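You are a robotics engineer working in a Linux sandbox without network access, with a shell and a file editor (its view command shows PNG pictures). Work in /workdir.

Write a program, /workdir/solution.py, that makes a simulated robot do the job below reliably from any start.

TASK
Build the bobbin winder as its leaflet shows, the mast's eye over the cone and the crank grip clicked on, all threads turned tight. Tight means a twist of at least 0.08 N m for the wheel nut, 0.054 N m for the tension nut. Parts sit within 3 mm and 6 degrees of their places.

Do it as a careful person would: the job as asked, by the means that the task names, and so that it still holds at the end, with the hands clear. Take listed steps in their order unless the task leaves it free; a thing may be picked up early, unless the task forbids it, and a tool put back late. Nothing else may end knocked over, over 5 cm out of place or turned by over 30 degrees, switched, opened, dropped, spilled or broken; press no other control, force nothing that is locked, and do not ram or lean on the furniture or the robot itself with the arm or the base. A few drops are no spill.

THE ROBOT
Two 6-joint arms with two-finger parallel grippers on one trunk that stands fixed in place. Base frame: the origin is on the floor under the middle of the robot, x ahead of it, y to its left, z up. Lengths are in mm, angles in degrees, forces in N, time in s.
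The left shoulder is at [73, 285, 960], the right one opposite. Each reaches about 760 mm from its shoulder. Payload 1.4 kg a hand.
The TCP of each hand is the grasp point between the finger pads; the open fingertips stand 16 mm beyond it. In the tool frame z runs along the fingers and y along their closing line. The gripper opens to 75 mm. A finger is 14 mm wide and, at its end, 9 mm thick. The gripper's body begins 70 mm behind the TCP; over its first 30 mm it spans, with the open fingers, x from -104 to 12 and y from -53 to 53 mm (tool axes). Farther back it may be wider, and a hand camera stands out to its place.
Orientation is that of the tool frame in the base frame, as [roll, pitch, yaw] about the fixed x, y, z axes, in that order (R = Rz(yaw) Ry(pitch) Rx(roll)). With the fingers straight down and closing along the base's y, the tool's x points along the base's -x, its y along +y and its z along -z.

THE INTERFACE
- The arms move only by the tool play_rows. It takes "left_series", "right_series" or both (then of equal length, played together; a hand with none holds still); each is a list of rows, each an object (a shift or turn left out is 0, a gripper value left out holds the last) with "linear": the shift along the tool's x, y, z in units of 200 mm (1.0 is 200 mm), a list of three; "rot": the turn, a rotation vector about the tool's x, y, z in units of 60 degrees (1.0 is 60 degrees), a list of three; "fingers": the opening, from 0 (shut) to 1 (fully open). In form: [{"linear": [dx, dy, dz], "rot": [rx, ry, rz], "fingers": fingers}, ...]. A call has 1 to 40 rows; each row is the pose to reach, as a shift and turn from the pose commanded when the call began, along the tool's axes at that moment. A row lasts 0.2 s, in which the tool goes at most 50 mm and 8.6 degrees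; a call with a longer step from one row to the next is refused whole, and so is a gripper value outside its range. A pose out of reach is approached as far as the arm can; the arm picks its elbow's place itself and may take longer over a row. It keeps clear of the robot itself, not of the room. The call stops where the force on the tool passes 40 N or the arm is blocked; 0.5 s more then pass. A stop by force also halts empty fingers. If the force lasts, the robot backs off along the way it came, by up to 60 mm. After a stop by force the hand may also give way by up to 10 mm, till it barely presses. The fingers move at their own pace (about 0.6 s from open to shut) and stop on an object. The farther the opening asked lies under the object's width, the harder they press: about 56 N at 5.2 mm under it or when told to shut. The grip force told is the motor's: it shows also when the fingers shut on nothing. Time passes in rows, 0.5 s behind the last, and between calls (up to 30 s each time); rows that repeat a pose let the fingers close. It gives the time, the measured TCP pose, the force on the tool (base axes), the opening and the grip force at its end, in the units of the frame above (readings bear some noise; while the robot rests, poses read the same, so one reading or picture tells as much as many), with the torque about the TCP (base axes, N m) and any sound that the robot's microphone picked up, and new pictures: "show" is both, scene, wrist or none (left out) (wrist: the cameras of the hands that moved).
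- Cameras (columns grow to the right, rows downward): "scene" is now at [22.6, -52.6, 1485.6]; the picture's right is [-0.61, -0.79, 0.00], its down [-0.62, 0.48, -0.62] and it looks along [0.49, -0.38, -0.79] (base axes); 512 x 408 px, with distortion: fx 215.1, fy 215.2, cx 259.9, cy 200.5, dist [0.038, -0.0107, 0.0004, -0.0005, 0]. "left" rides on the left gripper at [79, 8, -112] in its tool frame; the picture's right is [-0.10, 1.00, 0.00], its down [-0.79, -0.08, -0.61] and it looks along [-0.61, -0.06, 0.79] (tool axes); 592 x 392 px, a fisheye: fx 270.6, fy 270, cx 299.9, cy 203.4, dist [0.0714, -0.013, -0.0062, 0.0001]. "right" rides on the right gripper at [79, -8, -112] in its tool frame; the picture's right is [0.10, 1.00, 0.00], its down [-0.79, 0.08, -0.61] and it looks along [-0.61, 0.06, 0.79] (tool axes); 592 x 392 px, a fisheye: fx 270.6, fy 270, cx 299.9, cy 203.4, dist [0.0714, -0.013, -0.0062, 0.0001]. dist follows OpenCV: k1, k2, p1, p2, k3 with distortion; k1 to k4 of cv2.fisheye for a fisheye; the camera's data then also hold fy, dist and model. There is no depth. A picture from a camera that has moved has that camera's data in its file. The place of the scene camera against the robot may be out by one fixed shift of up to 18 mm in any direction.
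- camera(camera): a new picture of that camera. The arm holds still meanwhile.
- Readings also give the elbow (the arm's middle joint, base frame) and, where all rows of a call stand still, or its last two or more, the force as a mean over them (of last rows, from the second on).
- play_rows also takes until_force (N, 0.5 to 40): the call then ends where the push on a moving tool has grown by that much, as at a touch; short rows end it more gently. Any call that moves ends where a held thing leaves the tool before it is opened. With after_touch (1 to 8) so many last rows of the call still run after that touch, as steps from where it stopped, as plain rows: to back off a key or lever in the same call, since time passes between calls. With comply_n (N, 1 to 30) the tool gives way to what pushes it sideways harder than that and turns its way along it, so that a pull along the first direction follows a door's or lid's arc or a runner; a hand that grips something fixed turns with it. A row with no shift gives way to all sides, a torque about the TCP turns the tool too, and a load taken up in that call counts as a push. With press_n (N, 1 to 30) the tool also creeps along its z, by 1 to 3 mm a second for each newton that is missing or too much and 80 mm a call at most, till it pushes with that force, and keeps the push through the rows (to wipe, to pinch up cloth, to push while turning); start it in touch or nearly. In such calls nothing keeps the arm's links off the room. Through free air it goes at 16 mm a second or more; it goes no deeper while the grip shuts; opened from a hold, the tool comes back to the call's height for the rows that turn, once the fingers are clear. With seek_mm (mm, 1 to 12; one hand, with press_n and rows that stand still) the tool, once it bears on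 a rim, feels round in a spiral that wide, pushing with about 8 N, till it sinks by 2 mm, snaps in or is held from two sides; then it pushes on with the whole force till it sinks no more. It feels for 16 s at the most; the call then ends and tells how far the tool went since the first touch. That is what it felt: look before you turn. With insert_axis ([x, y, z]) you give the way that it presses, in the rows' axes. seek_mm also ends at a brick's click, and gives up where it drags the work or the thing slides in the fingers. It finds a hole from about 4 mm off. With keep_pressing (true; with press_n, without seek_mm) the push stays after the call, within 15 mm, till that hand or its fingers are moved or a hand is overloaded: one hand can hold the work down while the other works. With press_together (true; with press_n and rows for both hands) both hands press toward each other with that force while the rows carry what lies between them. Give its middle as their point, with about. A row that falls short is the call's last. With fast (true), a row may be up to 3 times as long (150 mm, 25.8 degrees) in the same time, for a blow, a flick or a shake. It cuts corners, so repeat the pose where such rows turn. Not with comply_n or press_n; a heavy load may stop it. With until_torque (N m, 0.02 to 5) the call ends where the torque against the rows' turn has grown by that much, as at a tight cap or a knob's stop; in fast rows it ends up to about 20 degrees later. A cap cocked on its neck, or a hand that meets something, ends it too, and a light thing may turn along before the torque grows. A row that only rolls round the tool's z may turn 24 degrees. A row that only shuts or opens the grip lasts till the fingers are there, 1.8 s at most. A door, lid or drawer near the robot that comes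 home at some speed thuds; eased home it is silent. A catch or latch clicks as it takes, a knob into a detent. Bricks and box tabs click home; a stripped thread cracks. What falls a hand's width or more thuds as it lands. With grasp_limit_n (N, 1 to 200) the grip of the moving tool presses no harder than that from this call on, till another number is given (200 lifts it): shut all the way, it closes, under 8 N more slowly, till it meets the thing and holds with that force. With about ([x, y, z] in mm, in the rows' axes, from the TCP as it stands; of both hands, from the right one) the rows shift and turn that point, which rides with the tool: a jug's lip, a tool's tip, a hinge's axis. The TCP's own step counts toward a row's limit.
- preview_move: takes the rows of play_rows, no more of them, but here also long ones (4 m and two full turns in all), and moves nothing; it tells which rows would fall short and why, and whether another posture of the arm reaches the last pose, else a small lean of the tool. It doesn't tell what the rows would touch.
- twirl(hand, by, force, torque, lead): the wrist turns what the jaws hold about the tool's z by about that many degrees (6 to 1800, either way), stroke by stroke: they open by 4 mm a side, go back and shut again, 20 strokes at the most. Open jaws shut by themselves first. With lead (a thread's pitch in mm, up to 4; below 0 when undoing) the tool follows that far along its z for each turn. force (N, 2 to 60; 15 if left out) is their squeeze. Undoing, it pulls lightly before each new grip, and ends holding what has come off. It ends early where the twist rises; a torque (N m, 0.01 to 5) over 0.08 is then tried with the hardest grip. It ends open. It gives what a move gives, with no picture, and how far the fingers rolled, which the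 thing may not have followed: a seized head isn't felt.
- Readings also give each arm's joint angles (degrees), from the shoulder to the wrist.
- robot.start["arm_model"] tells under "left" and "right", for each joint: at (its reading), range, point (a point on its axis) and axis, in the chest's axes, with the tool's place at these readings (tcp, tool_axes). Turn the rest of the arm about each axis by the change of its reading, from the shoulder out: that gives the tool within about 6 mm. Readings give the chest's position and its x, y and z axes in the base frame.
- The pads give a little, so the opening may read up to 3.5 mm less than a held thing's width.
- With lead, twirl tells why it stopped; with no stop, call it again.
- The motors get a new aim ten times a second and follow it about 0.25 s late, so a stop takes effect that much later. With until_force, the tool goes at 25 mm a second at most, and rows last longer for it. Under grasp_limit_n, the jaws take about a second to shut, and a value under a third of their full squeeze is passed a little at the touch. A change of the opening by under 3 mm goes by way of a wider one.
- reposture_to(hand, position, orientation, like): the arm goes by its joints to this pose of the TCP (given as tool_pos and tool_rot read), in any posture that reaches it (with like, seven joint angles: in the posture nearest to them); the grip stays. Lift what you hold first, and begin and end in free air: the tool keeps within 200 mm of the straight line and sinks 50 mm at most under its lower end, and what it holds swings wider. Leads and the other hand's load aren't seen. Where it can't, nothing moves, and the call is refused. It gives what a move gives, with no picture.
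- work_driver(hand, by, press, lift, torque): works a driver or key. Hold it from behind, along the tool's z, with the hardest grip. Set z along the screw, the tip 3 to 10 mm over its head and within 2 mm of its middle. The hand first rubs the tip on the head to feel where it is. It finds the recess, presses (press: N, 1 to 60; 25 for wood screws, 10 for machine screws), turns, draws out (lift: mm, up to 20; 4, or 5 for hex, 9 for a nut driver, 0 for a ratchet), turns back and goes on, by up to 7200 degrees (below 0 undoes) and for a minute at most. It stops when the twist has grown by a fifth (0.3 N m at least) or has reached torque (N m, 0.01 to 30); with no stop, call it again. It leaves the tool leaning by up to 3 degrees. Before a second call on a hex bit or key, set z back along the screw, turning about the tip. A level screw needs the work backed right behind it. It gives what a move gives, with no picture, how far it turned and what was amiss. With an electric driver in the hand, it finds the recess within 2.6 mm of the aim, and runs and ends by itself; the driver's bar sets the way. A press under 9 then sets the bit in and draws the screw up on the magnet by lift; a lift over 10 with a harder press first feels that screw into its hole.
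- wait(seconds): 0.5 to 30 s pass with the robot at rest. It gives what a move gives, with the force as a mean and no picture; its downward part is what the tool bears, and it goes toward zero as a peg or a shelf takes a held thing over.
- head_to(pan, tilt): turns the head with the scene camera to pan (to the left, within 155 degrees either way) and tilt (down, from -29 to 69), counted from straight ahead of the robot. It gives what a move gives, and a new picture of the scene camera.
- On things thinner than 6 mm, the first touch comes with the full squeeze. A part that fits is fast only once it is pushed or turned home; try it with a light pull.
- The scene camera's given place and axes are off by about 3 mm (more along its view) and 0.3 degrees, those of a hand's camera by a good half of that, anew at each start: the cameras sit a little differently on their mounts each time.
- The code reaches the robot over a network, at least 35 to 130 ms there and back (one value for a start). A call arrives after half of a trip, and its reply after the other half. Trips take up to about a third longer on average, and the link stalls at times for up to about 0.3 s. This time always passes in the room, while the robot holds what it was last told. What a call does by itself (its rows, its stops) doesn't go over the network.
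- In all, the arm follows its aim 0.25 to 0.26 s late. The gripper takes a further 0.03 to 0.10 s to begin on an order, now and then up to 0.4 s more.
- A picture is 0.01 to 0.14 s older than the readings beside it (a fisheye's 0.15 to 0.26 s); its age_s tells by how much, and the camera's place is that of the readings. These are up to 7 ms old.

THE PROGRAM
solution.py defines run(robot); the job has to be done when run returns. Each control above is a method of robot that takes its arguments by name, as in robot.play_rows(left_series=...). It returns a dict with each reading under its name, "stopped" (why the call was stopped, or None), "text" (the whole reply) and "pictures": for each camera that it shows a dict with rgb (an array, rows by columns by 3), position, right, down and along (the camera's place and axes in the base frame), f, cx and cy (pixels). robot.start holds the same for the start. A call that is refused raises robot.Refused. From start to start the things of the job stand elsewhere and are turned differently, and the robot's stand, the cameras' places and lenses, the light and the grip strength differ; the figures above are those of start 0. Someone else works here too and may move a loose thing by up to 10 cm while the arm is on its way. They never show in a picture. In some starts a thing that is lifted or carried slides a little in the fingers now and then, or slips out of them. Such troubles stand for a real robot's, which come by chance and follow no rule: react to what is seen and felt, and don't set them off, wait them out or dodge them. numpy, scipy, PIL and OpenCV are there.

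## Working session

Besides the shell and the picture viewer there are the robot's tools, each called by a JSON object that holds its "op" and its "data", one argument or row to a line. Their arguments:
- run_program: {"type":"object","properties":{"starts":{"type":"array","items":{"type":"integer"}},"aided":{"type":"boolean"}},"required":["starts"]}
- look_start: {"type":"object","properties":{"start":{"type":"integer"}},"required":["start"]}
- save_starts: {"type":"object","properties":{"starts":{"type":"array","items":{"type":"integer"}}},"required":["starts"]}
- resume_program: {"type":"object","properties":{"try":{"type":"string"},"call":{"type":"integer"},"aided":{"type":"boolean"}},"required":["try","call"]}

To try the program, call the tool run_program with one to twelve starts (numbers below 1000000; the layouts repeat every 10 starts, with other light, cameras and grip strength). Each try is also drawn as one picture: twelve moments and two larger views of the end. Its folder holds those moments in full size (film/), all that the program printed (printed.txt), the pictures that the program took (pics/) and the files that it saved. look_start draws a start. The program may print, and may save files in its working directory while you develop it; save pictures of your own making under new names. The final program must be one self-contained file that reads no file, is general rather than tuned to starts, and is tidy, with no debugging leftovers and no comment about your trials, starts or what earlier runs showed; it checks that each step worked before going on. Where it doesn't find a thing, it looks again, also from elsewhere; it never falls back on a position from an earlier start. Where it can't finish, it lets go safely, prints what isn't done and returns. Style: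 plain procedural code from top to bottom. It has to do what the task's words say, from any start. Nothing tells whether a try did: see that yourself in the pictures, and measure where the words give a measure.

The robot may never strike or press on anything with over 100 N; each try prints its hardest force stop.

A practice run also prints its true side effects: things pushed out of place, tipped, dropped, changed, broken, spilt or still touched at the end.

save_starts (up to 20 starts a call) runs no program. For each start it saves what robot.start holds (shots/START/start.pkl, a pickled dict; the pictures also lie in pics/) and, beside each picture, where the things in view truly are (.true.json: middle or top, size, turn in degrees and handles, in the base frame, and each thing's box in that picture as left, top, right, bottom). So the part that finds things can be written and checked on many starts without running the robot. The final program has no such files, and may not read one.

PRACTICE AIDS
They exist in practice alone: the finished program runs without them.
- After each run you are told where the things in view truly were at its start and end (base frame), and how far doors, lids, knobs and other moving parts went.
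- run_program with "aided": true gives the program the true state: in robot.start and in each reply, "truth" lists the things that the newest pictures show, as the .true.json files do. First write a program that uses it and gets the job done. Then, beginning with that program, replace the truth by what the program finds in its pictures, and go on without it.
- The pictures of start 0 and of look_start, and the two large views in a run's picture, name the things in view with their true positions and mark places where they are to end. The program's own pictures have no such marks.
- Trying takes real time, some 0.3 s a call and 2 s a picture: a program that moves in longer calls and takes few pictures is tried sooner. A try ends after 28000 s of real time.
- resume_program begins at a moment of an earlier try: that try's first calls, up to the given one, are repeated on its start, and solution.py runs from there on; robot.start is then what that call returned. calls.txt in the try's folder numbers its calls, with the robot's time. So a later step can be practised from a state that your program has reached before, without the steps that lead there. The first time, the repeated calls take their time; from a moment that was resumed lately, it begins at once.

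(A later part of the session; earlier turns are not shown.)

```bash
cd /workdir; cat src/h_handle.py
```

```text
# ------------------------------------------------------------------ making sure of a thing

HOLDERS = {"washer": "board", "disc": "board", "rod": "block"}


def recalibrate():
    calibrate()
    for thing in job.things:
        if thing.seat is not None:
            thing.T = job.base.T @ thing.seat


def find_base_again():
    """Looks for the base round its last place. If it has moved, the earlier sightings keep the old site."""
    views = []
    for distance, search in ((260, 20), (380, 110), (380, 110)):
        views.append(look_at(job.base.T[:3, 3] + PLATE * UP, distance, before=views))
        found = sight_base(views[-1], search, keep=False)
        if found.good:
            moved = step_of(inv(job.base.T) @ found.T)
            if norm(moved[2:5] * (2, 1, 1)) > 6:
                old = Record(T=job.base.T)
                for sighting in job.sightings:
                    sighting.site = old if sighting.site is job.base else sighting.site
                job.base.T = old.T @ motion(moved * (0, 0, 1, 1, 1, 0))
            remember(found, job.base)
            return recalibrate()
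    raise Trouble("the base was not found")


def check_holder(views, holder):
    """Looks whether the board or the block has been moved."""
    stood = holder.T
    if stood is not None:
        suppose(holder, stood, 4)
        if judge(views, holder, 8).rating > 0.62:
            return
    holder.T = None
    holder.T = holder.T if find(views, holder) else stood


def find_again(thing):
    """Looks for a thing that isn't where it was: round that place first, then all over the bench."""
    last, thing.T, thing.seat = thing.T, None, None
    holder = next((t for t in job.things if t.kind == HOLDERS.get(thing.kind)), None)
    views = [] if last is None else [look_at(np.r_[last[:2, 3], TABLE], 260)]
    for more in (list, scan_bench):
        views += more()
        if views and holder:
            check_holder(views, holder)
        if views and find(views, thing):
            return
    raise Trouble(f"the {thing.kind} was not found")


def inspect_mast(mast, hands):
    """Settles the lying mast's pose with three pictures by one hand; tells whether it is still there."""
    last, views = mast.T, [look_at(middle_of(mast), 230, hands, skip=[mast])]
    for _ in range(2):
        views.append(look_at(middle_of(mast), 230, [views[0].hand], views, [mast]))
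    best = max(polish_mast(views, mast, last) + guesses_about(views, mast), default=Record(rating=0, T=last, doubt=mast.doubt),
               key=lambda guess: guess.rating - (norm((guess.T - last)[:3, 3]) / 250) ** 2)
    mast.T, mast.doubt = best.T, best.doubt
    return best.rating > 0.72


def inspect(thing, hands=HANDS):
    """Makes sure of a loose thing's pose with a close look from above, and from another side if need be."""
    views = []
    if thing.T is not None and thing.kind == "mast":
        if inspect_mast(thing, hands):
            return
    elif thing.T is not None:
        suppose(thing, thing.T, 4, 2 if thing.kind == "rod" else 0.3)
        for _ in range(2):
            views.append(look_at(middle_of(thing), 190, hands, views, [thing]))
            if thing.kind == "wheel" and sight(views[-1], thing, 10).good:
                turn_to_crank(views, thing)
            if sight(views[-1], thing, 10).good:
                return
    find_again(thing)


def anchor(view, keep=True, usual=np.eye(4)):
    """Corrects a picture's camera pose by the base in it, or else by the usual offset.

    Gives the base's offset as the arm reads it, and whether the base is missing where it should show.
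    """
    found = sight_base(view, keep=keep)
    offset = found.T @ inv(job.base.T) if found.score > 0.5 and found.count > 25 else usual
    view.T = inv(offset) @ view.T
    return offset, found.score <= 0.5 and found.count > 90


def set_seat(thing, T):
    thing.T, thing.seat = T, inv(job.base.T) @ T


def sight_crank(view, within):
    """Corrects how the wheel on its axle is turned; tells whether the crank pin showed."""
    wheel = first("wheel")
    wheel.T = job.base.T @ shift(*AXLE, STEPS[1].rest) @ turn("z", heading(wheel.seat[:3, 0]))
    if not turn_to_crank([view], wheel, within):
        wheel.T = job.base.T @ wheel.seat
        return False
    set_seat(wheel, wheel.T)
    return True


def inspect_crank():
    views, wheel = [], first("wheel")
    for _ in range(3):
        views.append(look_at(middle_of(wheel) + 10 * UP, 190, HANDS, views, [wheel]))
        anchor(views[-1])
        if sight_crank(views[-1], 180):
            return
    raise Trouble("the crank pin was not found")


def fit_seated(views, part, T):
    """Fits a part that should sit at T in all these pictures; gives its mean score and pose."""
    cover, play = others(part, T[:3, 3]), {"rod": 6.5, "mast": 3.0}.get(part.kind)
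    doubt = {"cone": (1, 1, 1.5, 3, 3, 1), "mast": (0.7, 0.7, 4, 0.6, 0.6, 1)}.get(part.kind, (1, 1, 1.5, 0.6, 0.6, 1))
    T = leaning(views, part.shape, T, play, cover) if play else T
    fits = [fit(view, part.shape, T, doubt, 0, cover) for view in views]
    return Record(score=np.mean([found.score * (found.count > 15) for found in fits]),
                  T=T @ motion(np.mean([step_of(inv(T) @ found.T) for found in fits], 0)))


def rod_pose():
    return job.base.T @ shift(*HOLE, STEPS[11].rest)


def sight_rod(view):
    """Corrects how the rod leans in its wide hole, if the picture clearly shows another lean."""
    rod = first("rod")
    found, known = fit_seated([view], rod, rod_pose()), fit(view, rod.shape, rod.T, np.full(6, 0.3), 0, others(rod, rod.T[:3, 3]))
    if found.score > max(0.45, known.score + 0.1) and known.count > 40:
        set_seat(rod, found.T)


def held_doubt(part, hand):
    """How a part may lie otherwise in the fingers, and the likeliest shift. A small part's distance hardly shows, and is kept."""
    ray = unit(part.grasped[:3, 3] - mount(hand)[:3, 3])
    likely, unlikely = 1.5 * np.cross(ray, (0, 1, 0)), 0.25 * ray
    if part.kind == "mast":
        likely, unlikely = 2 * part.axis, 0.5 * np.cross(part.axis, (0, 1, 0))
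    if part.kind == "cone":
        likely, unlikely = 4 * part.axis, 2 * np.cross(part.axis, (0, 1, 0))
    moves = np.array([(0, 0, 0, *likely), (0, 0, 0, *unlikely), (0, 0, 0, 0, 1, 0), (0.5, 0, 0, 0, 0, 0), (0, 1, 0, 0, 0, 0), (0, 0, 0.5, 0, 0, 0)])
    steps = step_of(inv(part.grasped) @ shift(0, 0, PAD) @ motion(moves) @ shift(0, 0, -PAD) @ part.grasped)
    spin = np.diag([0, 0, 2.0 * (part.kind in ("mast", "wheel")), 0, 0, 0]) ** 2
    return steps.T @ steps + spin + 1e-4 * np.eye(6), likely


def sight_held(view, part, touching=False):
    """Corrects the pose of a part in the hand, which may have slid or, if it is long, swung there on the way."""
    if not has_hold(view.hand):
        raise Trouble(f"the {part.kind} has left the hand")
    T, (doubt, likely) = view.T @ inv(mount(view.hand)), held_doubt(part, view.hand)
    cover, pads = others(part, T[:3, 3]), T @ shift(0, 0, PAD)
    starts = np.array([(share, side) for share in ((0, 1, -1, 2, -2) if part.kind in ("mast", "cone") else (0, 1, -1))
                       for side in ((0, 1.5, -1.5) if part.kind == "mast" else (0,))])
    fits = [fit(view, part.shape, T @ shift(*share * likely + (0, side, 0)) @ part.grasped, doubt, 0, cover) for share, side in starts]
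    found = fits[np.argmax([f.score for f in fits] - abs(starts) @ (0.04, 0.02))]
    if found.score < 0.75 * part.clearness and not touching:
        swings = (0, -7, 7, -15, 15, -25, 25) if part.kind in ("mast", "cone", "rod", "wheel") else (0,)
        slips = [(down, angle) for down in (0, 3, 6, 10) for angle in swings]
        fits = [fit(view, part.shape, shift(0, 0, -down) @ pads @ turn("y", angle) @ inv(pads) @ T @ part.grasped, 2 * doubt, 0, cover)
                for down, angle in slips]
        again = fits[np.argmax([f.score for f in fits] - abs(np.array(slips)) @ (0.004, 0.006))]
        if again.score > max(found.score + 0.2, 0.5):
            part.slid += norm(((inv(T) @ again.T) - part.grasped)[:3, 3])
            found, part.grasped = again, inv(T) @ again.T
    part.in_hand = inv(T) @ found.T
    return found


# ------------------------------------------------------------------ taking and laying down

def note_hold(part, before, grasp):
    """Notes a part's pose in the hand once the pads have closed: in their middle, and square to them."""
    pad = apply(grasp, (0, 0, PAD))
    axis = before[:3, :3] @ (UP if off_axis(grasp) < 5 else np.r_[MAST_EYE, 0])
    part.axis, part.clearness, part.slid = unit(axis * (1, 0, 1)), 0.5, 0.0
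    square = aligned(axis, part.axis)
    if off_axis(grasp) > EYE_HOLD:
        square = aligned(before[:3, 2], np.sign(before[1, 2]) * np.array([0, 1.0, 0]))
    part.in_hand = part.grasped = shift(0, 0, PAD) @ square @ shift(0, -apply(before, pad)[1], -PAD) @ before


def approach(hand, part, grasp):
    """Brings the open fingers round the part by sight. A second look counts half, since the fingers then hide some of it."""
    height, touch = middle_of(part)[2], over_floor(part.T @ grasp, part)[0] > 1
    travel(hand, backed_off(tools_for(part, part.T, grasp)), opening(part))
    for search, share in ((8, 1.0), (0, 0.5)):
        seen, part.T = part.T, shift(0, 0, height - middle_of(part)[2]) @ part.T
        found = fit_thing(look(hand), part, search)
        good = found.good or found.score > 0.55
        part.T = seen @ motion(good * share * step_of(inv(seen) @ found.T))
        if search and not good and part.seat is None:
            raise Trouble(f"the {part.kind} isn't where it was")
        target = shift(0, 0, 4 * touch) @ tools_for(part, part.T, grasp)
        if norm((tool(hand) - target)[:3, 3] * (1, 1, 1 - 0.6 * touch)) > 1.6:
            arrive(hand, target)
    if touch:
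        land(hand, tools_for(part, part.T, grasp), PAD * UP, 2)
        relax(hand)


def pick(hand, part, grasp, lift=True):
    """Takes a part in this grasp, and lifts it. A grasp that fails is shunned from then on."""
    arm, width = job.arms[hand], GRIPS[part.kind][0]
    part.missed.append(part.T @ grasp)
    approach(hand, part, grasp)
    before = inv(tool(hand)) @ part.T
    grip(hand, 0)
    if not (has_hold(hand) and 0.6 * width - 2 < arm.width < 1.3 * width + 7):
        part.seat = None
        raise Trouble(f"the fingers missed the {part.kind}")
    part.missed.pop()
    note_hold(part, before, grasp)
    arm.holds = part
    if lift:
        part.seat = None
        slide(hand, shift(0, 0, LIFT) @ tool(hand), 8)
        part.clearness = sight_held(look(hand), part).score


def back_away(hand):
    """Draws the hand a little away from where it is, on the freest of a few ways."""
    T = tool(hand)
    ways = np.array([backed_off(T), T @ shift(0, 0, -30), shift(0, 0, 35) @ T, shift(*25 * unit(shoulder(hand) - T[:3, 3]) + 12 * UP) @ T])
    gaps = gaps_at(hand, ways, job.arms[hand].width, obstacles(hand), load_of(hand)).min(-1)
    slide(hand, ways[np.argmax(np.minimum(gaps, 1))], 10)


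def let_go(hand):
    """Opens the hand where it is and draws it away."""
    arm = job.arms[hand]
    relax(hand)
    if arm.holds:
        arm.holds.T = where(arm.holds)
    grip(hand, arm.width + MARGIN)
    arm.holds = None
    back_away(hand)


def lay_down(hand, part, T):
    """Lays the held part on the table in the pose T."""
    travel(hand, shift(0, 0, 25) @ T @ inv(part.in_hand))
    sight_held(look(hand), part)
    slide(hand, shift(0, 0, 6) @ T @ inv(part.in_hand), 6)
    land(hand, T @ inv(part.in_hand), PAD * UP, 2)
    let_go(hand)
    suppose(part, T, 3)


def put_away(hand):
    """Lays the held part on a free place."""
    part = job.arms[hand].holds
    places = free_places(part, 60)
    costs = rate_putting(hand, part, inv(part.in_hand)[None], places)[0]
    if costs.min() > HOPELESS:
        raise Trouble(f"there is no place for the {part.kind}")
    lay_down(hand, part, places.poses[np.argmin(costs)])


def move_aside(part, plan):
    pick(plan.hand, part, plan.grasp)
    lay_down(plan.hand, part, plan.to)


def drag(part, plan):
    """Sets the shut fingertips on a part and draws it over the table."""
    hand, spot = plan.hand, apply(inv(part.T), plan.spot)
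    travel(hand, backed_off(plan.tool), 0)
    suppose(part, part.T, 4, 1, 2)
    sight(look(hand), part, 8)
    land(hand, shift(*apply(part.T, spot) - plan.spot) @ plan.tool, 16 * UP, 3)
    force_through(hand, loaded(hand, pose(place=np.linspace(0, 1, 14)[:, None] * plan.way) @ tool(hand), 16 * UP, -3 * UP))
    part.T = shift(*0.85 * plan.way) @ part.T
    relax(hand)
    back_away(hand)


def fetch(part, step):
    """Takes the part in a grasp that suits its step. What hinders is laid aside; the part itself is dragged or laid elsewhere if need be."""
    for moves in range(6):
        goal = goal_of(step, part)
        if part.seat is None:
            nearest = cheapest(rate_carrying(part, part.T, goal) if part.T is not None else [])
            inspect(part, [nearest.hand] if nearest.cost < HOPELESS else HANDS)
        else:
            suppose(part, part.T, 2, 0.5, 1)
        hinders = hindrance(part)
        if hinders:
            inspect(hinders)
            detour = plan_detour(hinders, None)
            if detour.cost < HOPELESS:
                move_aside(hinders, detour)
                continue
        plan = cheapest(rate_carrying(part, part.T, goal))
        awkward = plan.cost > 40 and part.seat is None
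        if awkward and part.kind not in TALL and part.T[2, 3] < TABLE + 10:
            pull = plan_drag(part)
            if pull.cost + taking_cost(part, shift(*pull.way) @ part.T) + 15 + 15 * moves < taking_cost(part, part.T):
                drag(part, pull)
                continue
        detour = plan_detour(part, goal) if awkward else cheapest([])
        if detour.cost + 10 + 8 * moves < plan.cost:
            move_aside(part, detour)
        elif plan.cost < HOPELESS:
            pick(plan.hand, part, plan.grasp, part.seat is None or part.kind == "mast")
            return plan.hand
        else:
            break
    raise Trouble(f"no hand can bring the {part.kind} to its place")


# ------------------------------------------------------------------ fitting a part on

def plan_work(hand, part, step):
    """Chooses how the held part is turned on its way in, differently at each attempt, and how far a nut is turned in a stroke."""
    goal = goal_of(step, part)
    costs = rate_putting(hand, part, inv(part.in_hand)[None], goal)[0]
    best = np.argmin((with_stroke(costs) if step.twist else costs) + job.rng.uniform(0, 6 * job.attempt * (part.kind != "mast"), len(costs)))
    if costs[best] > HOPELESS:
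        raise Trouble(f"the {part.kind} can't be brought to its place in this grasp")
    stroke = 10.0 * max(np.argmin(np.r_[costs[best - np.arange(1, 17)] < costs[best] + 25, False]), 4) if step.twist else 0.0
    T = where(part) if part.seat is not None and not step.twist else goal.poses[best]
< truncated lines 334-401 >
...work.clear - 8
    if missing and above:
        raise Trouble("the base isn't where it was")
    if above and work.part.kind == "crank grip":
        sight_crank(view, 40)
    if above and work.part.kind == "seat":
        sight_rod(view)
    sight_held(view, work.part, touching)
    if work.watched:
        sight_from_side(work)
    work.mouth = work.offset @ mouth_of(work.step)
    return foot_of(work)


def bear_down(work, newtons):
    push_down(work.hand, work.part.in_hand[:3, 3], newtons)


def rub(work, middle, radius, newtons=2.5):
    """Presses the part down and rubs its foot to and fro through this middle, in all directions."""
    beat = np.arange(1, 40)[:, None] * np.pi / 3
    angle = beat / 13 + job.rng.uniform(0, np.pi)
    way = np.hstack([np.cos(angle), np.sin(angle), 0 * angle]) * (beat < beat[-1])
    twist = 5 * np.sin(beat[:, 0] * 4 / 13) * (work.part.kind == "mast")
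    tools = pose(place=radius * np.sin(beat) * way) @ tool_over(work, (*middle[:2], foot_of(work)[2]), twist)
    force_through(work.hand, loaded(work.hand, tools, work.part.in_hand[:3, 3], newtons * (0.2 * np.cos(beat - 0.5) * way - UP)))


def withdraw(work):
    """Lifts the part off the mouth, gently. If it doesn't come, it counts as mounted."""
    relax(work.hand)
    foot = foot_of(work)
    for height in np.linspace(foot[2], work.clear, int((work.clear - foot[2]) / 9) + 2)[1:]:
        press(work.hand, tool_over(work, (*foot[:2], height), turned_by(work)), 3)
        if foot_of(work)[2] < height - 11:
            set_seat(work.part, inv(work.offset) @ where(work.part))
            raise Trouble(f"the {work.part.kind} is stuck")
    work.part.seat = None


def is_astray(work):
    foot = foot_of(work)
    return norm(foot[:2]) > {"spring": 5.5, "mast": 8}.get(work.part.kind, 12) or foot[2] < work.seat - 7


def has_entered(work):
    if -3.5 < foot_of(work)[2] < -2:
        bear_down(work, 4)
    return foot_of(work)[2] < -3.5 and not (work.part.kind == "mast" and is_astray(work))


def lower_cone(work):
    """The cone's wide mouth needs no search: it is led down by sight and centred on its seat. Tells whether it got there."""
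    aim, start = np.zeros(3), foot_of(work)[2] - work.seat
    for height in [h for h in (50, 32, 16, 5) if h < start + 6] + [-1, 4, -1, 4, -1]:
        press(work.hand, tool_over(work, aim + (work.seat + height) * UP), 4)
        foot = measure(work, True)
        if foot[2] - work.seat > height + 8:
            return False
        if height < 0 and norm(foot[:2]) < 1.3:
            break
        aim = np.clip(aim - 0.6 * foot, -4, 4) * (1, 1, 0)
    return True


def lower(work):
    """Lowers the entered part bit by bit; where it snags, it is pressed harder and rubbed.

    Tells whether it got to its seat or, the first time, so far in that it can be left to drop there.
    """
    kind, snags = work.part.kind, 0
    if kind == "seat":
        set_seat(first("rod"), rod_pose())
        work.mouth = work.offset @ mouth_of(work.step)
    middle = np.clip(0.5 * foot_of(work), -1.5, 1.5) * (1, 1, 0) * (kind != "seat")
    for _ in range(30):
        before = foot_of(work)[2]
        if before - work.seat > 3:
            press(work.hand, tool_over(work, middle + max(before - 9, work.seat - 1) * UP), 3)
            if before - foot_of(work)[2] > 3:
                continue
        bear_down(work, (4 if before - work.seat < 5 else 3) + 2 * snags)
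        foot = measure(work, True)
        if foot[2] - work.seat < 1.8 - min(GRIPS[kind][1][0], 0) + 0.5 * snags:
            return not is_astray(work)
        if before - foot[2] < 2:
            snags += 1
            if snags > (3 if foot[2] < -6 else 1):
                return foot[2] < (-14 if kind == "mast" else -8) and not is_astray(work) and work.part.seat is None
            rub(work, middle * (snags % 2 == 0), 1.5 + 0.5 * snags, 2 + 0.5 * snags)
    return False


def has_clicked():
    return [sound for sound in job.heard if sound in ("heard: snap", "heard: pop")][-1:] == ["heard: snap"]


def click_on(work):
    """Presses the crank grip until it clicks; the wheel may have turned along."""
    for newtons in (4, 8, 14, 22):
        bear_down(work, newtons)
        if has_clicked():
            foot, wheel = measure(work, True), first("wheel")
            set_seat(wheel, wheel.T @ turn("z", heading(apply(inv(wheel.T) @ mouth_of(work.step), foot))))
            return True
    return False


def goes_home(work):
    """Whether the part that is pressed on the mouth has entered, and could then be brought to its seat."""
    return has_entered(work) and {"crank grip": click_on, "cone": lower_cone}.get(work.part.kind, lower)(work)


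def turned_by(work):
    """How far the hand has turned clockwise from the start of its stroke."""
    return wrap(work.yaw - heading((inv(work.mouth) @ where(work.part))[:3, 0]) - 80) + 80


def swing(work, place, to, sink=0.0, newtons=0.0, **options):
    """Turns the hand about the nut's axis to this point of its stroke; meanwhile it sinks and presses."""
    share = np.linspace(0, 1, int(abs(to - turned_by(work)) / 7.4) + 2)[1:]
    tools = tool_over(work, place - sink * share[:, None] * UP, to + (turned_by(work) - to) * (1 - share))
    return force_through(work.hand, loaded(work.hand, tools, work.part.in_hand[:3, 3], -newtons * UP), **options)


def holds_fast(work):
    """Tries with a light pull whether the nut has caught its thread."""
    relax(work.hand)
    before = measure(work, True)
    press(work.hand, shift(0, 0, 9) @ tool(work.hand))
    return measure(work, True)[2] - before[2] < 2.5


def catches(work, middle):
    """Turns the nut that is pressed on the thread by a stroke; tells whether it has caught."""
    rub(work, middle, 1.0)
    swing(work, np.r_[middle[:2], foot_of(work)[2]], work.stroke, newtons=2.5)
    return holds_fast(work)


def tighten(work):
    """Turns the nut that has caught, stroke by stroke, until the twist rises early in a stroke that follows a stop."""
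    hand, nut, stopped = work.hand, work.part, False
    relax(hand)
    place = foot_of(work) * (0.5, 0.5, 1)
    for _ in range(int(4500 / work.stroke)):
        set_seat(nut, mouth_of(work.step) @ shift(0, 0, place[2]))
        grip(hand, GRIPS[nut.kind][0] + 10)
        swing(work, place, 0)
        grip(hand, 0, 35)
        if job.arms[hand].width < 0.7 * GRIPS[nut.kind][0]:
            break
        reply = swing(work, place, work.stroke, work.stroke / 360, until_torque=2.5 * work.step.twist)
        if reply["stopped"] and stopped and turned_by(work) < 60 and measure(work, True)[2] - work.seat < 3:
            return
        stopped, place[2] = bool(reply["stopped"]), max(place[2] - turned_by(work) / 360, work.seat - 0.5)
    raise Trouble(f"the {nut.kind} didn't get tight")


def likeliest(errors, belief):
    """The middle of the densest cluster of weighted errors."""
    near = np.exp(-0.5 * np.sum((errors[:300, None, :2] - errors[:, :2]) ** 2, -1) / 0.7 ** 2) * belief
    weights = near[np.argmax(near.sum(1))]
    return weights @ errors / weights.sum()


def likely_errors(work):
    """Samples of how far the held part's foot may lie from where it seems: mostly along the camera's ray, or where the mast swings."""
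    T, along, aside = inv(work.mouth) @ tool(work.hand), 1.2 + 0.3 * work.part.slid, 0.35
    way = unit(foot_of(work) - (T @ mount(work.hand))[:3, 3])
    if work.part.kind == "mast":
        way, along, aside = np.cross(T[:3, 1], UP), along + 0.8, 0.7
    return aside * job.rng.standard_t(3, (2000, 3)) + along * job.rng.standard_t(3, (2000, 1)) * way


def search_mouth(work):
    """Lands the held part on the mouth, and rubs it over the rim where it doesn't drop in; tells whether it went home or caught.

    A picture hardly tells how far along the camera's ray the part lies. The height of a touch does, and each miss
    rules some errors out.
    """
    hand, twist, errors = work.hand, work.step.twist, likely_errors(work)
    belief, drift = np.ones(len(errors)), np.zeros(3)
    for attempt in range(7):
        follow(hand, way_down(hand, tool_over(work, 5 * UP - drift), 7))
        if not attempt:
            drift = np.clip(0.5 * measure(work), -1.5, 1.5) * (1, 1, 0)
        land(hand, tool_over(work, -drift), work.part.in_hand[:3, 3], 2.5)
        if not twist and goes_home(work):
            return True
        foot = measure(work, True)
        drift = np.clip(drift + 0.4 * foot, -2.5, 2.5) * (1, 1, 0)
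        belief = belief * (np.exp(-0.5 * ((foot - work.error + errors)[:, 2] - 0.1) ** 2 / 0.7 ** 2) + 0.1)
        work.error, middle = likeliest(errors, belief), -0.5 * drift
        if twist and norm(foot_of(work)[:2]) < 2 and catches(work, middle):
            return True
        for radius in (2, 2.7) if not twist and foot_of(work)[2] > -5 else ():
            rub(work, middle, radius + 0.2 * attempt)
            if goes_home(work):
                return True
            middle = np.clip(middle - 0.6 * foot_of(work), -3.5, 3.5)
        belief = belief * (1 - 0.6 * np.exp(-0.5 * np.sum((errors - work.error)[:, :2] ** 2, 1) / (0.6 if twist else 1.0) ** 2))
        work.error = likeliest(errors, belief)
        withdraw(work)
        slide(hand, tool_over(work, work.clear * UP), 14)
        measure(work)
    return False


def put_on(work):
    """Brings the held part to its seat, from where it already is if it has been let go there; a nut only onto its thread."""
    step, job.heard = work.step, []
    if work.part.seat is not None:
        measure(work, True)
        if holds_fast(work) if step.twist else goes_home(work):
            return
        withdraw(work)
    travel(work.hand, tool_over(work, (step.top - step.mouth + work.clear) * UP))
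    work.watched = step.kind == "mast" and watch(work)
    measure(work)
    if not (lower_cone if step.kind == "cone" else search_mouth)(work):
        withdraw(work)
        raise Trouble(f"the {step.kind} didn't go on")


def fit_mounted(views, part, step, yaw):
    """Fits of a part that was let go over its place: resting there, and ever higher up."""
    rests = mouth_of(step) @ shift(0, 0, step.rest - step.mouth) @ turn("z", yaw + np.arange(0, 360, 90 if part.kind == "mast" else 360))
    fits = [fit_seated(views, part, T) for T in rests]
    best = np.argmax([found.score + 0.05 * (found is fits[0]) for found in fits])
    return [fits[best]] + [fit_seated(views, part, rests[best] @ shift(0, 0, rise)) for rise in np.arange(3, 2 + step.mouth - step.rest, 3)]


def is_seated(part, step, views):
    """Looks from up to three sides whether the part that was let go sits in its place; if not, notes where it is."""
    yaw = 90 * np.round(yaw_on_base(part.T) / 90) if part.kind == "mast" else yaw_on_base(part.T)
    rest, tall = mouth_of(step) @ shift(0, 0, step.rest - step.mouth) @ turn("z", yaw), part.kind in ("rod", "cone", "mast")
    for count in (1, 2, 3):
        set_seat(part, rest)
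        if len(views) < count:
            views.append(look_at(middle_of(part), 200 + 40 * tall, HANDS, views, [part], 1 - 0.35 * tall))
        anchor(views[-1])
        if count > 1 or part.kind not in ("rod", "mast"):
            fits = fit_mounted(views, part, step, yaw)
            best = max(fits, key=lambda found: found.score + 0.12 * (found is fits[0]))
            if best.score > 0.42 and norm((best.T - rest)[:3, 3]) < (2 if part.kind == "cone" else 2.5):
                set_seat(part, best.T)
                return True
    guesses = []
    for T, doubt, search in [(best.T, 0.5, 0)] + [(rest, 8, 16)] * (not tall):
        suppose(part, T, doubt)
        guesses.append(judge(views, part, search))
    best = max(guesses, key=lambda guess: guess.rating)
    if best.rating > 0.52:
        set_seat(part, best.T)
        return norm((best.T - rest)[:3, 3]) < 2
    job.unknown = [(s, 0.0) for s in placed(part.shape, rest)]
    try:
        find_again(part)
    except Trouble:
        print(f"The {part.kind} shows poorly in its place, and nowhere else.")
        set_seat(part, rest)
    job.unknown = []
    return part.seat is not None


def eye_is_over_cone(mast):
    return abs(yaw_on_base(mast.T)) < 45


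def fit_on(part, step):
    """One attempt at a step of the leaflet; tells whether the part then sits in its place."""
    hand = next((hand for hand in HANDS if job.arms[hand].holds is part), None)
    if not hand and part.seat is None and part.T is not None and norm((part.T - mouth_of(step))[:2, 3]) < 20:
        seated = is_seated(part, step, []) and not step.twist
    else:
        if step.host == "wheel" and not hand:
            inspect_crank()
        work = plan_work(hand or fetch(part, step), part, step)
        put_on(work)
        if step.twist:
            tighten(work)
        set_seat(part, mouth_of(step) @ shift(0, 0, work.seat) @ turn("z", work.yaw))
        let_go(work.hand)
        seated = step.kind == "crank grip" and has_clicked() or is_seated(part, step, [look(work.hand)])
    recalibrate()
    if step.kind == "crank grip":
        return seated and has_clicked()
    return seated and (step.kind != "mast" or eye_is_over_cone(part))


def recover(keep=None):
    """Gets both hands clear after trouble, and free of any part but keep."""
    for hand, arm in job.arms.items():
        part = arm.holds
        try:
            if part and part.seat is None and has_hold(hand):
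                if part is not keep:
                    put_away(hand)
            elif part or not is_parked(hand):
                let_go(hand)
        except Trouble as trouble:
            print(f"The {hand} hand didn't get clear: {trouble}")


def do_step(step):
    part = next(thing for thing in job.things if thing.kind == step.kind and not thing.done)
    for job.attempt in range(14):
        try:
            if job.attempt:
                find_base_again()
            part.done = fit_on(part, step)
            if part.done:
                return
        except Trouble as trouble:
            print(f"Trying the {step.kind} again: {trouble}")
            recover(part if job.attempt % 2 == 0 or part.kind == "rod" else None)
    raise Trouble(f"the {step.kind} could not be fitted")


def get_ready():
    for job.attempt in range(4):
        try:
            find_parts(survey_room())
            job.unknown = []
            return
        except Trouble as trouble:
            print(f"Looking round again: {trouble}")
            recover()
    raise Trouble("the work place could not be surveyed")


def run(robot):
    to_do = list(STEPS)
    try:
        wake(robot)
        get_ready()
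        while to_do:
            do_step(to_do[0])
            to_do.pop(0)
    except Trouble as trouble:
        print(f"Not done ({trouble}):", ", ".join(step.kind for step in to_do))
        recover()
    for hand in HANDS:
        try:
            park(hand)
        except Trouble as trouble:
            print(f"The {hand} hand isn't parked: {trouble}")
```

```bash
cd /workdir; sed -n 325,415p src/h_handle.py
```

```text
def plan_work(hand, part, step):
    """Chooses how the held part is turned on its way in, differently at each attempt, and how far a nut is turned in a stroke."""
    goal = goal_of(step, part)
    costs = rate_putting(hand, part, inv(part.in_hand)[None], goal)[0]
    best = np.argmin((with_stroke(costs) if step.twist else costs) + job.rng.uniform(0, 6 * job.attempt * (part.kind != "mast"), len(costs)))
    if costs[best] > HOPELESS:
        raise Trouble(f"the {part.kind} can't be brought to its place in this grasp")
    stroke = 10.0 * max(np.argmin(np.r_[costs[best - np.arange(1, 17)] < costs[best] + 25, False]), 4) if step.twist else 0.0
    T = where(part) if part.seat is not None and not step.twist else goal.poses[best]
    return Record(hand=hand, part=part, step=step, yaw=yaw_on_base(T), stroke=stroke, offset=np.eye(4), error=np.zeros(3),
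                  watched=False, mouth=mouth_of(step), seat=step.rest - step.mouth, clear={"crank grip": 20.0, "seat": 34.0}.get(step.kind, 14.0))


def yaw_on_base(T):
    return heading((inv(job.base.T) @ T)[:3, 0])


def mouth_of(step):
    return pose(job.base.T[:3, :3], apply(first(step.host).T, (*step.at, step.mouth)))


def foot_of(work):
    """The place of the held part's foot, from the mouth."""
    return apply(inv(work.mouth) @ where(work.part) @ turn("z", -work.yaw), work.error)


def tool_over(work, place, turned=0.0):
    """The tool's pose with the held part's foot at this place, and turned clockwise by so many degrees."""
    return work.mouth @ pose(place=place) @ turn("z", -turned) @ shift(*-work.error) @ turn("z", work.yaw) @ inv(work.part.in_hand)


def watch(work):
    """Brings the other hand to where its camera best shows the held mast's distance and turn; tells whether it got there."""
    hand, T = other(work.hand), where(work.part)
    tools = viewpoints(hand, apply(work.mouth, 60 * UP), (200, 240, 290, 350, 420, 500), False, 120)
    if not len(tools):
        return False
    eyes, cost = (tools @ mount(hand))[:, :3, 3], (joints_for(hand, tools)[:, 5] / 130) ** 2
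    slabs = obstacles(room=False) + ball_slabs(*arm_balls(work.hand, joints_for(work.hand, tool(work.hand)), hand_balls(4)))
    ray, sweep = unit(T[:3, 3] - (tool(work.hand) @ mount(work.hand))[:3, 3]), unit(T[:3, :3] @ np.cross(UP, (*MAST_EYE, 0)))
    for points, way, weight in (([(0, 0, -12), (0, 0, 10), (0, 0, 35)], ray, 1), ([(*MAST_EYE * k, MAST_TOP) for k in (0.7, 1)], sweep, 0.5)):
        points = apply(T, points)
        free = np.mean([np.clip(sight_gaps(eyes, point, slabs) / 8 + 0.5, 0, 1) for point in points], 0)
        cost += weight * norm(eyes - points[0], axis=1) / 300 / (free * norm(np.cross(unit(eyes - points[0]), way), axis=1) ** 2 + 0.2)
    try:
        go(hand, tools[np.argmin(cost)], 75)
    except Trouble:
        return False
    return True


def sight_from_side(work):
    """Corrects what the holding hand's camera leaves open about the mast: its distance, its swing and its turn about the stem."""
    view, mast, held = look(other(work.hand)), work.part, inv(work.offset) @ tool(work.hand)
    anchor(view, False)
    T = held @ mast.in_hand
    ray = unit((inv(T) @ held @ mount(work.hand))[:3, 3])
    moves = np.array([(0, 0, 0, *3.5 * ray), (*2 * mast.in_hand[1, :3], 0, 0, 0), (0, 0, 7, 0, 0, 0)])
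    cover = others(mast, T[:3, 3]) + [solid([(r, -r), (r, r)], at=held @ shift(x, y, z)) for x, y, z, r in hand_balls(4)]
    shares = np.stack(np.meshgrid(*[np.linspace(-3, 3, 15)] * 3), -1).reshape(-1, 3)
    scores, fits = outline_strength(view, mast.shape, T, T @ motion(shares @ moves), cover) * np.exp(-np.sum(shares ** 2, 1) / 60), []
    for _ in range(3):
        best = shares[np.argmax(scores)]
        fits.append(fit_edges(view, lambda at: visible_edges(view, mast.shape, at, cover), T @ motion(best @ moves),
                              moves.T @ moves + 0.6 ** 2 * np.eye(6), (3, 3, 2, 2), T))
        scores[norm(shares - best, axis=1) < 1] = 0
    found = max(fits, key=lambda found: found.score)
    if found.score > 0.5:
        mast.in_hand = mast.grasped = inv(held) @ found.T
    return found


def measure(work, touching=False):
    """Corrects the mouth, and the part's pose in the hand, by a new picture; gives the foot's place."""
    view = look(work.hand)
    work.offset, missing = anchor(view, not touching, work.offset)
    above = foot_of(work)[2] > work.clear - 8
    if missing and above:
        raise Trouble("the base isn't where it was")
    if above and work.part.kind == "crank grip":
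        sight_crank(view, 40)
    if above and work.part.kind == "seat":
        sight_rod(view)
    sight_held(view, work.part, touching)
    if work.watched:
        sight_from_side(work)
    work.mouth = work.offset @ mouth_of(work.step)
    return foot_of(work)


def bear_down(work, newtons):
```

```bash
cd /workdir; cat src/a_geometry.py src/b_kit.py; cat src/d_see.py | head -200
```

```text
"""Builds the bobbin winder in the order of its leaflet.

The head camera finds the bench and the winder's base. The hand cameras find the parts by fitting
their outlines, and the same fits calibrate the soft arms. Lengths are in mm; poses are 4 x 4
matrices in the robot's base frame.
"""
from types import SimpleNamespace as Record

import cv2
import numpy as np
from numpy.linalg import inv, norm
from scipy.spatial.transform import Rotation

HANDS = ("left", "right")
TABLE = 740.0
UP = np.array([0.0, 0.0, 1.0])

job = Record()      # all that is known about the robot, the room and the parts during a run


# ------------------------------------------------------------------ geometry

def unit(v):
    return v / np.maximum(norm(v, axis=-1, keepdims=True), 1e-9)


def pose(rotation=np.eye(3), place=(0, 0, 0)):
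    rotation, place = np.asarray(rotation, float), np.asarray(place, float)
    T = np.zeros(np.broadcast_shapes(rotation.shape[:-2], place.shape[:-1]) + (4, 4))
    T[..., :3, :3], T[..., :3, 3], T[..., 3, 3] = rotation, place, 1
    return T


def shift(x, y, z):
    return pose(place=np.stack(np.broadcast_arrays(x, y, z), -1))


def turn(axis, degrees):
    """The pose of a turn about the x, y or z axis."""
    angle = np.radians(degrees)
    i, j = {"x": (1, 2), "y": (2, 0), "z": (0, 1)}[axis]
    T = np.tile(np.eye(4), np.shape(angle) + (1, 1))
    T[..., i, i] = T[..., j, j] = np.cos(angle)
    T[..., j, i], T[..., i, j] = np.sin(angle), -np.sin(angle)
    return T


def motion(step):
    """The pose of six numbers: a rotation vector in degrees and a shift."""
    step = np.asarray(step, float)
    return pose(Rotation.from_rotvec(step[..., :3], degrees=True).as_matrix(), step[..., 3:])


def step_of(T):
    """The six numbers of a pose; the inverse of motion."""
    return np.concatenate([Rotation.from_matrix(T[..., :3, :3]).as_rotvec(degrees=True), T[..., :3, 3]], -1)


def apply(T, points):
    return np.asarray(points, float) @ np.swapaxes(T[..., :3, :3], -1, -2) + (
        T[..., None, :3, 3] if T.ndim > 2 else T[:3, 3])


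def heading(v):
    return np.degrees(np.arctan2(v[..., 1], v[..., 0]))


def lean(T):
    """The angle between a pose's z axis and the vertical."""
    return np.degrees(np.arccos(np.clip(T[..., 2, 2], -1, 1)))


def wrap(degrees):
    return (degrees + 180) % 360 - 180


def aligned(a, b):
    """The shortest turn that takes direction a to direction b."""
    axis = np.cross(unit(a), unit(b))
    return motion(np.r_[unit(axis) * np.degrees(np.arctan2(norm(axis), unit(a) @ unit(b))), 0, 0, 0])


def solid(profile, bore=0.0, at=np.eye(4), half=(0, 0), shows=True):
    """A turned body from (radius, height) pairs; with half, a slab with corners of that radius."""
    profile = np.array(profile, float)
    return Record(r=profile[:, 0], z=profile[:, 1], bore=bore, T=at, half=np.array(half, float), shows=shows)


def box(low, high):
    middle, half = np.add(low, high) / 2, np.subtract(high, low) / 2
    return solid([(0.1, low[2]), (0.1, high[2])], at=shift(middle[0], middle[1], 0), half=half[:2])


def bar(start, end, radius):
    along = np.subtract(end, start, dtype=float)
    return solid([(radius, 0), (radius, norm(along))], at=shift(*start) @ aligned(UP, along))


# ------------------------------------------------------------------ the kit

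# Places on the winder's base, in its own frame.
PLATE = 20.0
AXLE, PIN, POST, HOLE, SOCKET = (52.0, 0.0), (108.2, 0.0), (-25.0, -25.0), (-95.0, -5.0), (-40.0, 33.0)
AXLE_TOP, PIN_TOP, POST_TOP, COLLAR_TOP, SOCKET_TOP = 57.0, 33.0, 64.2, 31.8, 30.0
CRANK, CRANK_TOP = (32.0, 0.0), 23.1       # the crank pin, on the wheel
MAST_FOOT, MAST_TOP, MAST_EYE = 44.0, 155.5, np.subtract(HOLE, SOCKET)
STAND = 13.0        # the height of the board's stands


def ring(radius, height, bore):
    return [solid([(radius, 0.7), (radius, height)], bore)]


SHAPES = {
    "base": [solid([(12.4, 2.4), (12.4, PLATE)], half=(117.6, 37.6)),
             solid([(4.65, PLATE - 0.02), (4.65, PLATE + 0.02)], 4.6, shift(*HOLE, 0)),
             solid([(8, PLATE), (8, COLLAR_TOP), (2.8, COLLAR_TOP), (2.8, POST_TOP - 0.6), (2.2, POST_TOP)], at=shift(*POST, 0)),
             solid([(4, PLATE), (4, 51), (3, 51), (3, AXLE_TOP - 0.6), (2.4, AXLE_TOP)], at=shift(*AXLE, 0)),
             solid([(2.9, PLATE), (2.9, PIN_TOP)], at=shift(*PIN, 0)),
             solid([(2, PLATE), (2, SOCKET_TOP)], at=shift(*SOCKET, 0), half=(6.7, 6.7)),
             solid([(0.2, SOCKET_TOP - 0.02), (0.2, SOCKET_TOP + 0.02)], 0.1, shift(*SOCKET, 0), half=(4.4, 4.4))],
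    "board": [solid([(0.1, 0.5), (0.1, 6)], half=(90, 25))] + [box((x - 6, -6, 6), (x + 6, 6, STAND)) for x in (-60, 0, 60)],
    "block": [solid([(0.1, 0.5), (0.1, 22)], half=(46, 22))],
    "washer": ring(10.7, 5, 4.5),
    "wheel": [solid([(41.7, 1), (41.7, 9.9), (12.9, 9.9), (12.9, 26)], 4.2),
              solid([(2.45, 9.9), (2.45, CRANK_TOP)], at=shift(*CRANK, 0))],
    "wheel nut": ring(10.9, 11, 3.3),
    "crank grip": [solid([(5.9, 0.4), (5.9, 12), (8.3, 21.9), (8.4, 29.8), (4.9, 34)])],
    "spindle": [solid([(12.5, 0), (12.5, 2.5), (8.9, 2.5), (8.9, 22.4), (2.7, 22.4), (2.7, 37)])],
    "tyre": ring(13.5, 9, 9.5),
    "bobbin": [solid([(10.1, 0.7), (10.1, 1.4), (4.5, 1.4), (4.5, 11.3), (10.1, 11.3), (10.1, 12)], 3.1)],
    "disc": [solid([(6, 0), (13.2, 2.8), (13.2, 3.7), (6, 5)], 3.1)],
    "spring": ring(5.4, 16, 4.0),
    "tension nut": ring(8.7, 10, 3.5),
    "rod": [solid([(4.4, 0), (4.4, 13), (3, 13), (3, 85)])],
    "seat": [solid([(22.9, 0.6), (22.9, 3.1), (11.3, 3.1), (9.5, 28)], 3.2)],
    "cone": [solid([(20.1, 0), (18.3, 5.5), (17.45, 30), (15.2, 60), (13.5, 83.7), (12.35, 86.2), (12.35, 95)], 8.2)],
    "mast": [box((-4, -4, 0), (4, 4, MAST_FOOT)), bar((0, 0, MAST_FOOT), (0, 0, MAST_TOP), 2),
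             bar((0, 0, MAST_TOP), (*0.9 * MAST_EYE, MAST_TOP), 2), solid([(7, -1.6), (7, 1.6)], 3.8, shift(*MAST_EYE, MAST_TOP))],
}

# The cone's orange thread, and the white collar that hides some of it.
WINDING = [solid([(18.2, 5.85), (17.35, 30), (15, 60), (13.3, 83.7), (12.25, 86.2)]), solid([(12.25, 86), (12.25, 95)], shows=False)]

# Colours, as logarithms: how much lighter (0 for any lightness), redder and yellower than the table.
WOOD, BRASS, STEEL, BLACK = (0, 0.29, 0.37), (0, 0.25, 0.84), (0.25, 0, 0), (-0.65, 0, 0)
LOOKS = {"board": WOOD, "block": WOOD, "washer": BRASS, "wheel": (0, 1.02, 0.07), "wheel nut": BLACK, "crank grip": WOOD,
         "spindle": STEEL, "tyre": BLACK, "bobbin": (0, -0.26, -0.12), "disc": (0.4, 0.02, 0.01), "spring": STEEL,
         "tension nut": BRASS, "rod": (0, 0.05, 0.03), "seat": (0.4, 0.01, 0.05), "cone": (0, 0.62, 0.81), "mast": (0, 0, 0)}


WEIGHTS = {"wheel": 0.6, "spindle": 0.5, "mast": 0.35, "rod": 0.2, "cone": 0.25}      # N; the other parts weigh little


def placed(shape, T):
    return [Record(**{**vars(s), "T": T @ s.T}) for s in shape]


def step(kind, host, at, mouth, rest, top=None, twist=0.0):
    """A step of the leaflet: on its host, the part enters at the height mouth and comes to rest; top is the host's highest point there."""
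    return Record(kind=kind, host=host, at=at, mouth=mouth, rest=rest, top=top or mouth, twist=twist)


STEPS = [step("washer", "base", AXLE, AXLE_TOP, PLATE),
         step("wheel", "base", AXLE, AXLE_TOP, 25.0),
         step("wheel nut", "base", AXLE, AXLE_TOP, 51.0, twist=0.08),
         step("crank grip", "wheel", CRANK, CRANK_TOP, 10.0),
         step("spindle", "base", PIN, PIN_TOP, PLATE),
         step("tyre", "spindle", (0, 0), 22.4, 4.0, top=37.0),
         step("bobbin", "spindle", (0, 0), 37.0, 22.4),
         step("disc", "base", POST, POST_TOP, 32.0),
         step("disc", "base", POST, POST_TOP, 37.0),
         step("spring", "base", POST, POST_TOP, 42.0),
         step("tension nut", "base", POST, POST_TOP, 58.0, twist=0.054),
         step("rod", "base", HOLE, PLATE, 6.0),
         step("seat", "rod", (0, 0), 85.0, 14.0),
         step("cone", "rod", (0, 0), 85.0, 18.0),
         step("mast", "base", SOCKET, SOCKET_TOP, 6.0)]

# ------------------------------------------------------------------ pictures

# Ridges of the +y finger that show in its hand's camera, from the pad outward.
FINGER_BACK = np.array([(5.9, 2.7, 14.7), (7.75, 6.4, -14.3), (8.4, 14.5, -35.3)])
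FINGER_FRONT = np.array([(-6.4, 0, 14.7), (-17.1, 0, 2.7), (-34.6, 0, -24.3)])


def camera_pose(picture):
    left, _, right = np.linalg.svd(np.column_stack([picture["right"], picture["down"], picture["along"]]))
    return pose(left @ right, picture["position"])


def project(view, points):
    """Pixels of points that are given in the camera's frame."""
    lens, k = view.lens, view.lens["dist"]
    x, y, z = np.moveaxis(points, -1, 0)
    r = np.hypot(x, y) + 1e-9
    if lens["model"] == "fisheye":
        angle = np.minimum(np.arctan2(r, z), 1.5)
        scale = angle * np.polyval([*k[::-1], 1], angle ** 2) / r
        x, y = x * scale, y * scale
    else:
        x, y = x / np.maximum(z, r / 1.8), y / np.maximum(z, r / 1.8)
        q = x * x + y * y
        scale = np.polyval([k[4], k[1], k[0], 1], q)
        x, y = x * scale + 2 * k[2] * x * y + k[3] * (q + 2 * x * x), y * scale + k[2] * (q + 2 * y * y) + 2 * k[3] * x * y
    return np.stack([x * lens["f"] + lens["cx"], y * lens["fy"] + lens["cy"]], -1)


def pixels(view, points):
    return project(view, apply(inv(view.T), points))


def rays(view, uv):
    """Directions in the base frame of these pixels."""
    lens = view.lens
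    matrix = np.array([[lens["f"], 0, lens["cx"]], [0, lens["fy"], lens["cy"]], [0, 0, 1]])
    undistort = cv2.fisheye.undistortPoints if lens["model"] == "fisheye" else cv2.undistortPoints
    xy = undistort(np.array(uv, float).reshape(-1, 1, 2), matrix, np.array(lens["dist"], float))[:, 0]
    return unit(np.column_stack([xy, np.ones(len(xy))])) @ view.T[:3, :3].T


def at_height(view, uv, z):
    along = rays(view, uv)
    return view.T[:3, 3] + along * ((z - view.T[2, 3]) / np.minimum(along[:, 2:], -0.02))


def sample(image, uv, smooth=cv2.INTER_LINEAR):
    """The image's values at these pixels; zero outside it."""
    flat = np.reshape(uv, (-1, 2)).astype(np.float32)
    padded = np.resize(flat, (len(flat) // 1024 + 1, 1024, 2))
    values = cv2.remap(image, padded, None, smooth).reshape(-1, *image.shape[2:])
    return values[:len(flat)].reshape(np.shape(uv)[:-1] + image.shape[2:])


def shown(view, uv):
    return sample(view.open, uv, cv2.INTER_NEAREST) > 0


def mount(hand, fault=None):
    """The camera's pose in the tool frame."""
    arm = job.arms[hand]
    return arm.mount @ motion((arm.fault if fault is None else fault)[..., 6:12])


def eye_of(view, fault=None):
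    return tool_at(view.hand, view.q + bend(view.hand, view.q, view.play, fault), fault) @ mount(view.hand, fault)


def slopes_of(image):
    logs = cv2.GaussianBlur(np.log(image.astype(np.float32) + 20), (0, 0), 0.9)
    return cv2.Sobel(logs, -1, 1, 0) / 8, cv2.Sobel(logs, -1, 0, 1) / 8


def only_orange(view):
    """The view of how orange things are, in which light and shade make no edges."""
    r, _, b = np.moveaxis(view.rgb.astype(np.float32), 2, 0)
    image = np.dstack([60 + 250 * np.clip((r - b) / (r + b + 15), 0, 0.75), 150 + 0 * r, 150 + 0 * r])
    return Record(**{**vars(view), "rgb": image, "slopes": slopes_of(image)})


def view_of(picture, hand=None):
    """A picture with its camera's pose and a mask of the pixels that the hand leaves open."""
    lens = {key: picture[key] for key in ("f", "fy", "cx", "cy", "dist", "model")}
    view = Record(rgb=picture["rgb"], slopes=slopes_of(picture["rgb"]), lens=lens, hand=hand, T=camera_pose(picture), maps={})
    view.open = np.zeros(view.rgb.shape[:2], np.uint8)
    view.open[3:-3, 3:-3] = 1
    if hand:
        arm = job.arms[hand]
        view.q, view.play, view.width = arm.q, arm.play, arm.width
        view.T = eye_of(view)
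        rows, columns = np.indices(view.open.shape)
        view.open[np.hypot(columns - lens["cx"], rows - lens["cy"]) > 300] = 0
        hidden = np.zeros_like(view.open)
        hidden[272:, 125:475] = 1
        outline = np.vstack([[(6, 0, 15)], FINGER_BACK, [(8, 23, -48), (8, 26, -66), (-20, 20, -75), (-60, 0, -62)], FINGER_FRONT[::-1]])
        for side in (1, -1):
            finger = (outline + [0, arm.width / 2, 0]) * [1, side, 1]
            cv2.fillPoly(hidden, [project(view, apply(inv(mount(hand)), finger)).round().astype(np.int32)], 1)
        view.open[cv2.dilate(hidden, np.ones((5, 5), np.uint8)) > 0] = 0
    return view


def look(hand):
    return view_of(job.robot.camera(camera=hand)["pictures"][hand], hand)


# ------------------------------------------------------------------ outlines

def circuit(s, gap):
    """Centres and outward directions of points round a solid."""
    a, b = s.half
    count = max(4, int(np.pi / 2 * s.r.max() / gap)) if s.r.max() > 1 else 1
    corners = np.array([(a, b), (-a, b), (-a, -b), (a, -b), (a, b)])
    centres, angles = [], []
    for k in range(4):
        straight = int(np.ceil(norm(corners[k + 1] - corners[k]) / gap))
        share = np.r_[np.zeros(count), (np.arange(straight) + 0.5) / max(straight, 1)]
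        centres.append(corners[k] + share[:, None] * (corners[k + 1] - corners[k]))
        angles.append((k + np.r_[(np.arange(count) + 0.5) / count, np.ones(straight)]) * np.pi / 2)
    centres, angles = np.vstack(centres), np.concatenate(angles)
    return np.column_stack([centres, 0 * angles]), np.column_stack([np.cos(angles), np.sin(angles), 0 * angles])


def solid_edges(s, eye, gap):
    """Rows of place, tangent, outward direction and weight (1 for the outline, 0.5 for a ridge)."""
    eye = apply(inv(s.T), eye)
    centres, out = circuit(s, gap)
    r, z = np.r_[s.bore, s.r, s.bore, s.bore], np.r_[s.z[0], s.z, s.z[-1], s.z[0]]
    dr, dz = np.diff(r), np.diff(z)
    length = np.hypot(dr, dz) + 1e-9
    nr, nz = dz / length, -dr / length
    facing = nr[:, None] * (np.sum((eye - centres) * out, 1) - r[:-1, None]) + nz[:, None] * (eye[2] - z[:-1, None])
    rows = []
    for i in range(1, len(r) - (1 if s.bore else 2)):
        below, above = facing[i - 1] > 0, facing[i] > 0
        if dr[i - 1] * dz[i] - dz[i - 1] * dr[i] > 0:
            sharp = nr[i - 1] * nr[i] + nz[i - 1] * nz[i] < 0.75
            rows.append(np.column_stack([centres + r[i] * out + z[i] * UP, np.cross(UP, out),
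                                         unit((nr[i - 1] + nr[i]) * out + (nz[i - 1] + nz[i]) * UP),
                                         np.where(below != above, 1, 0.5)])[(below != above) | (below & sharp)])
    corner = abs(out[:, :2]).min(1) > 1e-6
    for i in np.flatnonzero(dz[:len(r) - 3] > 1.5):
        before, after = np.roll(facing[i], 1), np.roll(facing[i], -1)
        lines = [(out[k], centres[k], 0.5) for k in np.flatnonzero(corner & (before > 0) & (after > 0) & (r[i] < 1))]
        for k in np.flatnonzero((facing[i] > 0) != (after > 0)):
            share, j = facing[i, k] / (facing[i, k] - after[k]), (k + 1) % len(out)
            lines.append((unit(out[k] + share * (out[j] - out[k])), centres[k if corner[k] else j], 1))
        for side, centre, weight in lines:
            count = int(length[i] / gap) + 1
            along = (np.arange(count)[:, None] + 0.5) / count
            rest = np.r_[unit(dr[i] * side + dz[i] * UP), nr[i] * side + nz[i] * UP, weight]
            rows.append(np.column_stack([centre + (r[i] + along * dr[i]) * side + (z[i] + along * dz[i]) * UP, np.tile(rest, (count, 1))]))
    E = np.vstack(rows)
    return np.column_stack([apply(s.T, E[:, :3]), E[:, 3:6] @ s.T[:3, :3].T, E[:, 6:9] @ s.T[:3, :3].T, E[:, 9]])


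def hides(s, points, eye, grow=0.0):
    """Which points the solid hides from the eye."""
    back = inv(s.T)
    points = apply(back, points)
    way = apply(back, eye) - points
    way[abs(way) < 1e-6] = 1e-6
    wide = s.half + s.r.max() + grow
    a, b = (np.r_[-wide, s.z[0] - grow] - points) / way, (np.r_[wide, s.z[-1] + grow] - points) / way
    enter, leave = np.maximum(np.minimum(a, b).max(1), 0), np.minimum(np.maximum(a, b).min(1), 1)
    hit = leave > enter
    if hit.any():
        share = enter[hit, None] + (leave - enter)[hit, None] * (np.arange(24) + 0.5) / 24
        inside = points[hit, None] + share[..., None] * way[hit, None]
        radius = norm(np.maximum(abs(inside[..., :2]) - s.half, 0), axis=-1)
        hit[hit] = ((radius < np.interp(inside[..., 2], s.z, s.r) + grow) & (radius >= s.bore - grow)).any(1)
    return hit


def outline(view, shape, T, cover=()):
    """The edges of a shape at T that neither it nor the solids in cover hide, in the shape's frame."""
    eye = apply(inv(T), view.T[:3, 3])
    gap = np.clip(norm(eye) / 130, 1, 3)
    E = np.vstack([solid_edges(s, eye, gap * (2.5 if s.half.max() > 20 else 1)) for s in shape if s.shows])
    for s in shape:
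        E = E[~hides(s, E[:, :3] + 0.3 * E[:, 6:9] + 0.3 * unit(eye - E[:, :3]), eye)]
    for s in cover:
        E = E[~hides(s, apply(T, E[:, :3] + 2.5 * unit(eye - E[:, :3])), view.T[:3, 3], 0.8)]
    return E


def in_picture(view, E, T):
    """Pixels and outward normals of edge points."""
    seen = inv(view.T) @ T
    uv, ahead, outside = project(view, apply(seen, E[:, :3] + 0.1 * np.array([0 * E[:, :3], E[:, 3:6], E[:, 6:9]])))
    normal = unit(ahead - uv)[:, ::-1] * [1, -1]
    return uv, normal * np.where(np.sum(normal * (outside - uv), 1) < 0, -1, 1)[:, None]


def nearest_edges(image, uv, normal, reach):
    """Distance along each normal to the likeliest edge in the picture, and that edge's contrast."""
    offsets = np.arange(-reach - 1, reach + 1.01, 0.5)
    colours = sample(image, uv[:, None] + offsets[:, None] * normal[:, None], cv2.INTER_CUBIC)
```

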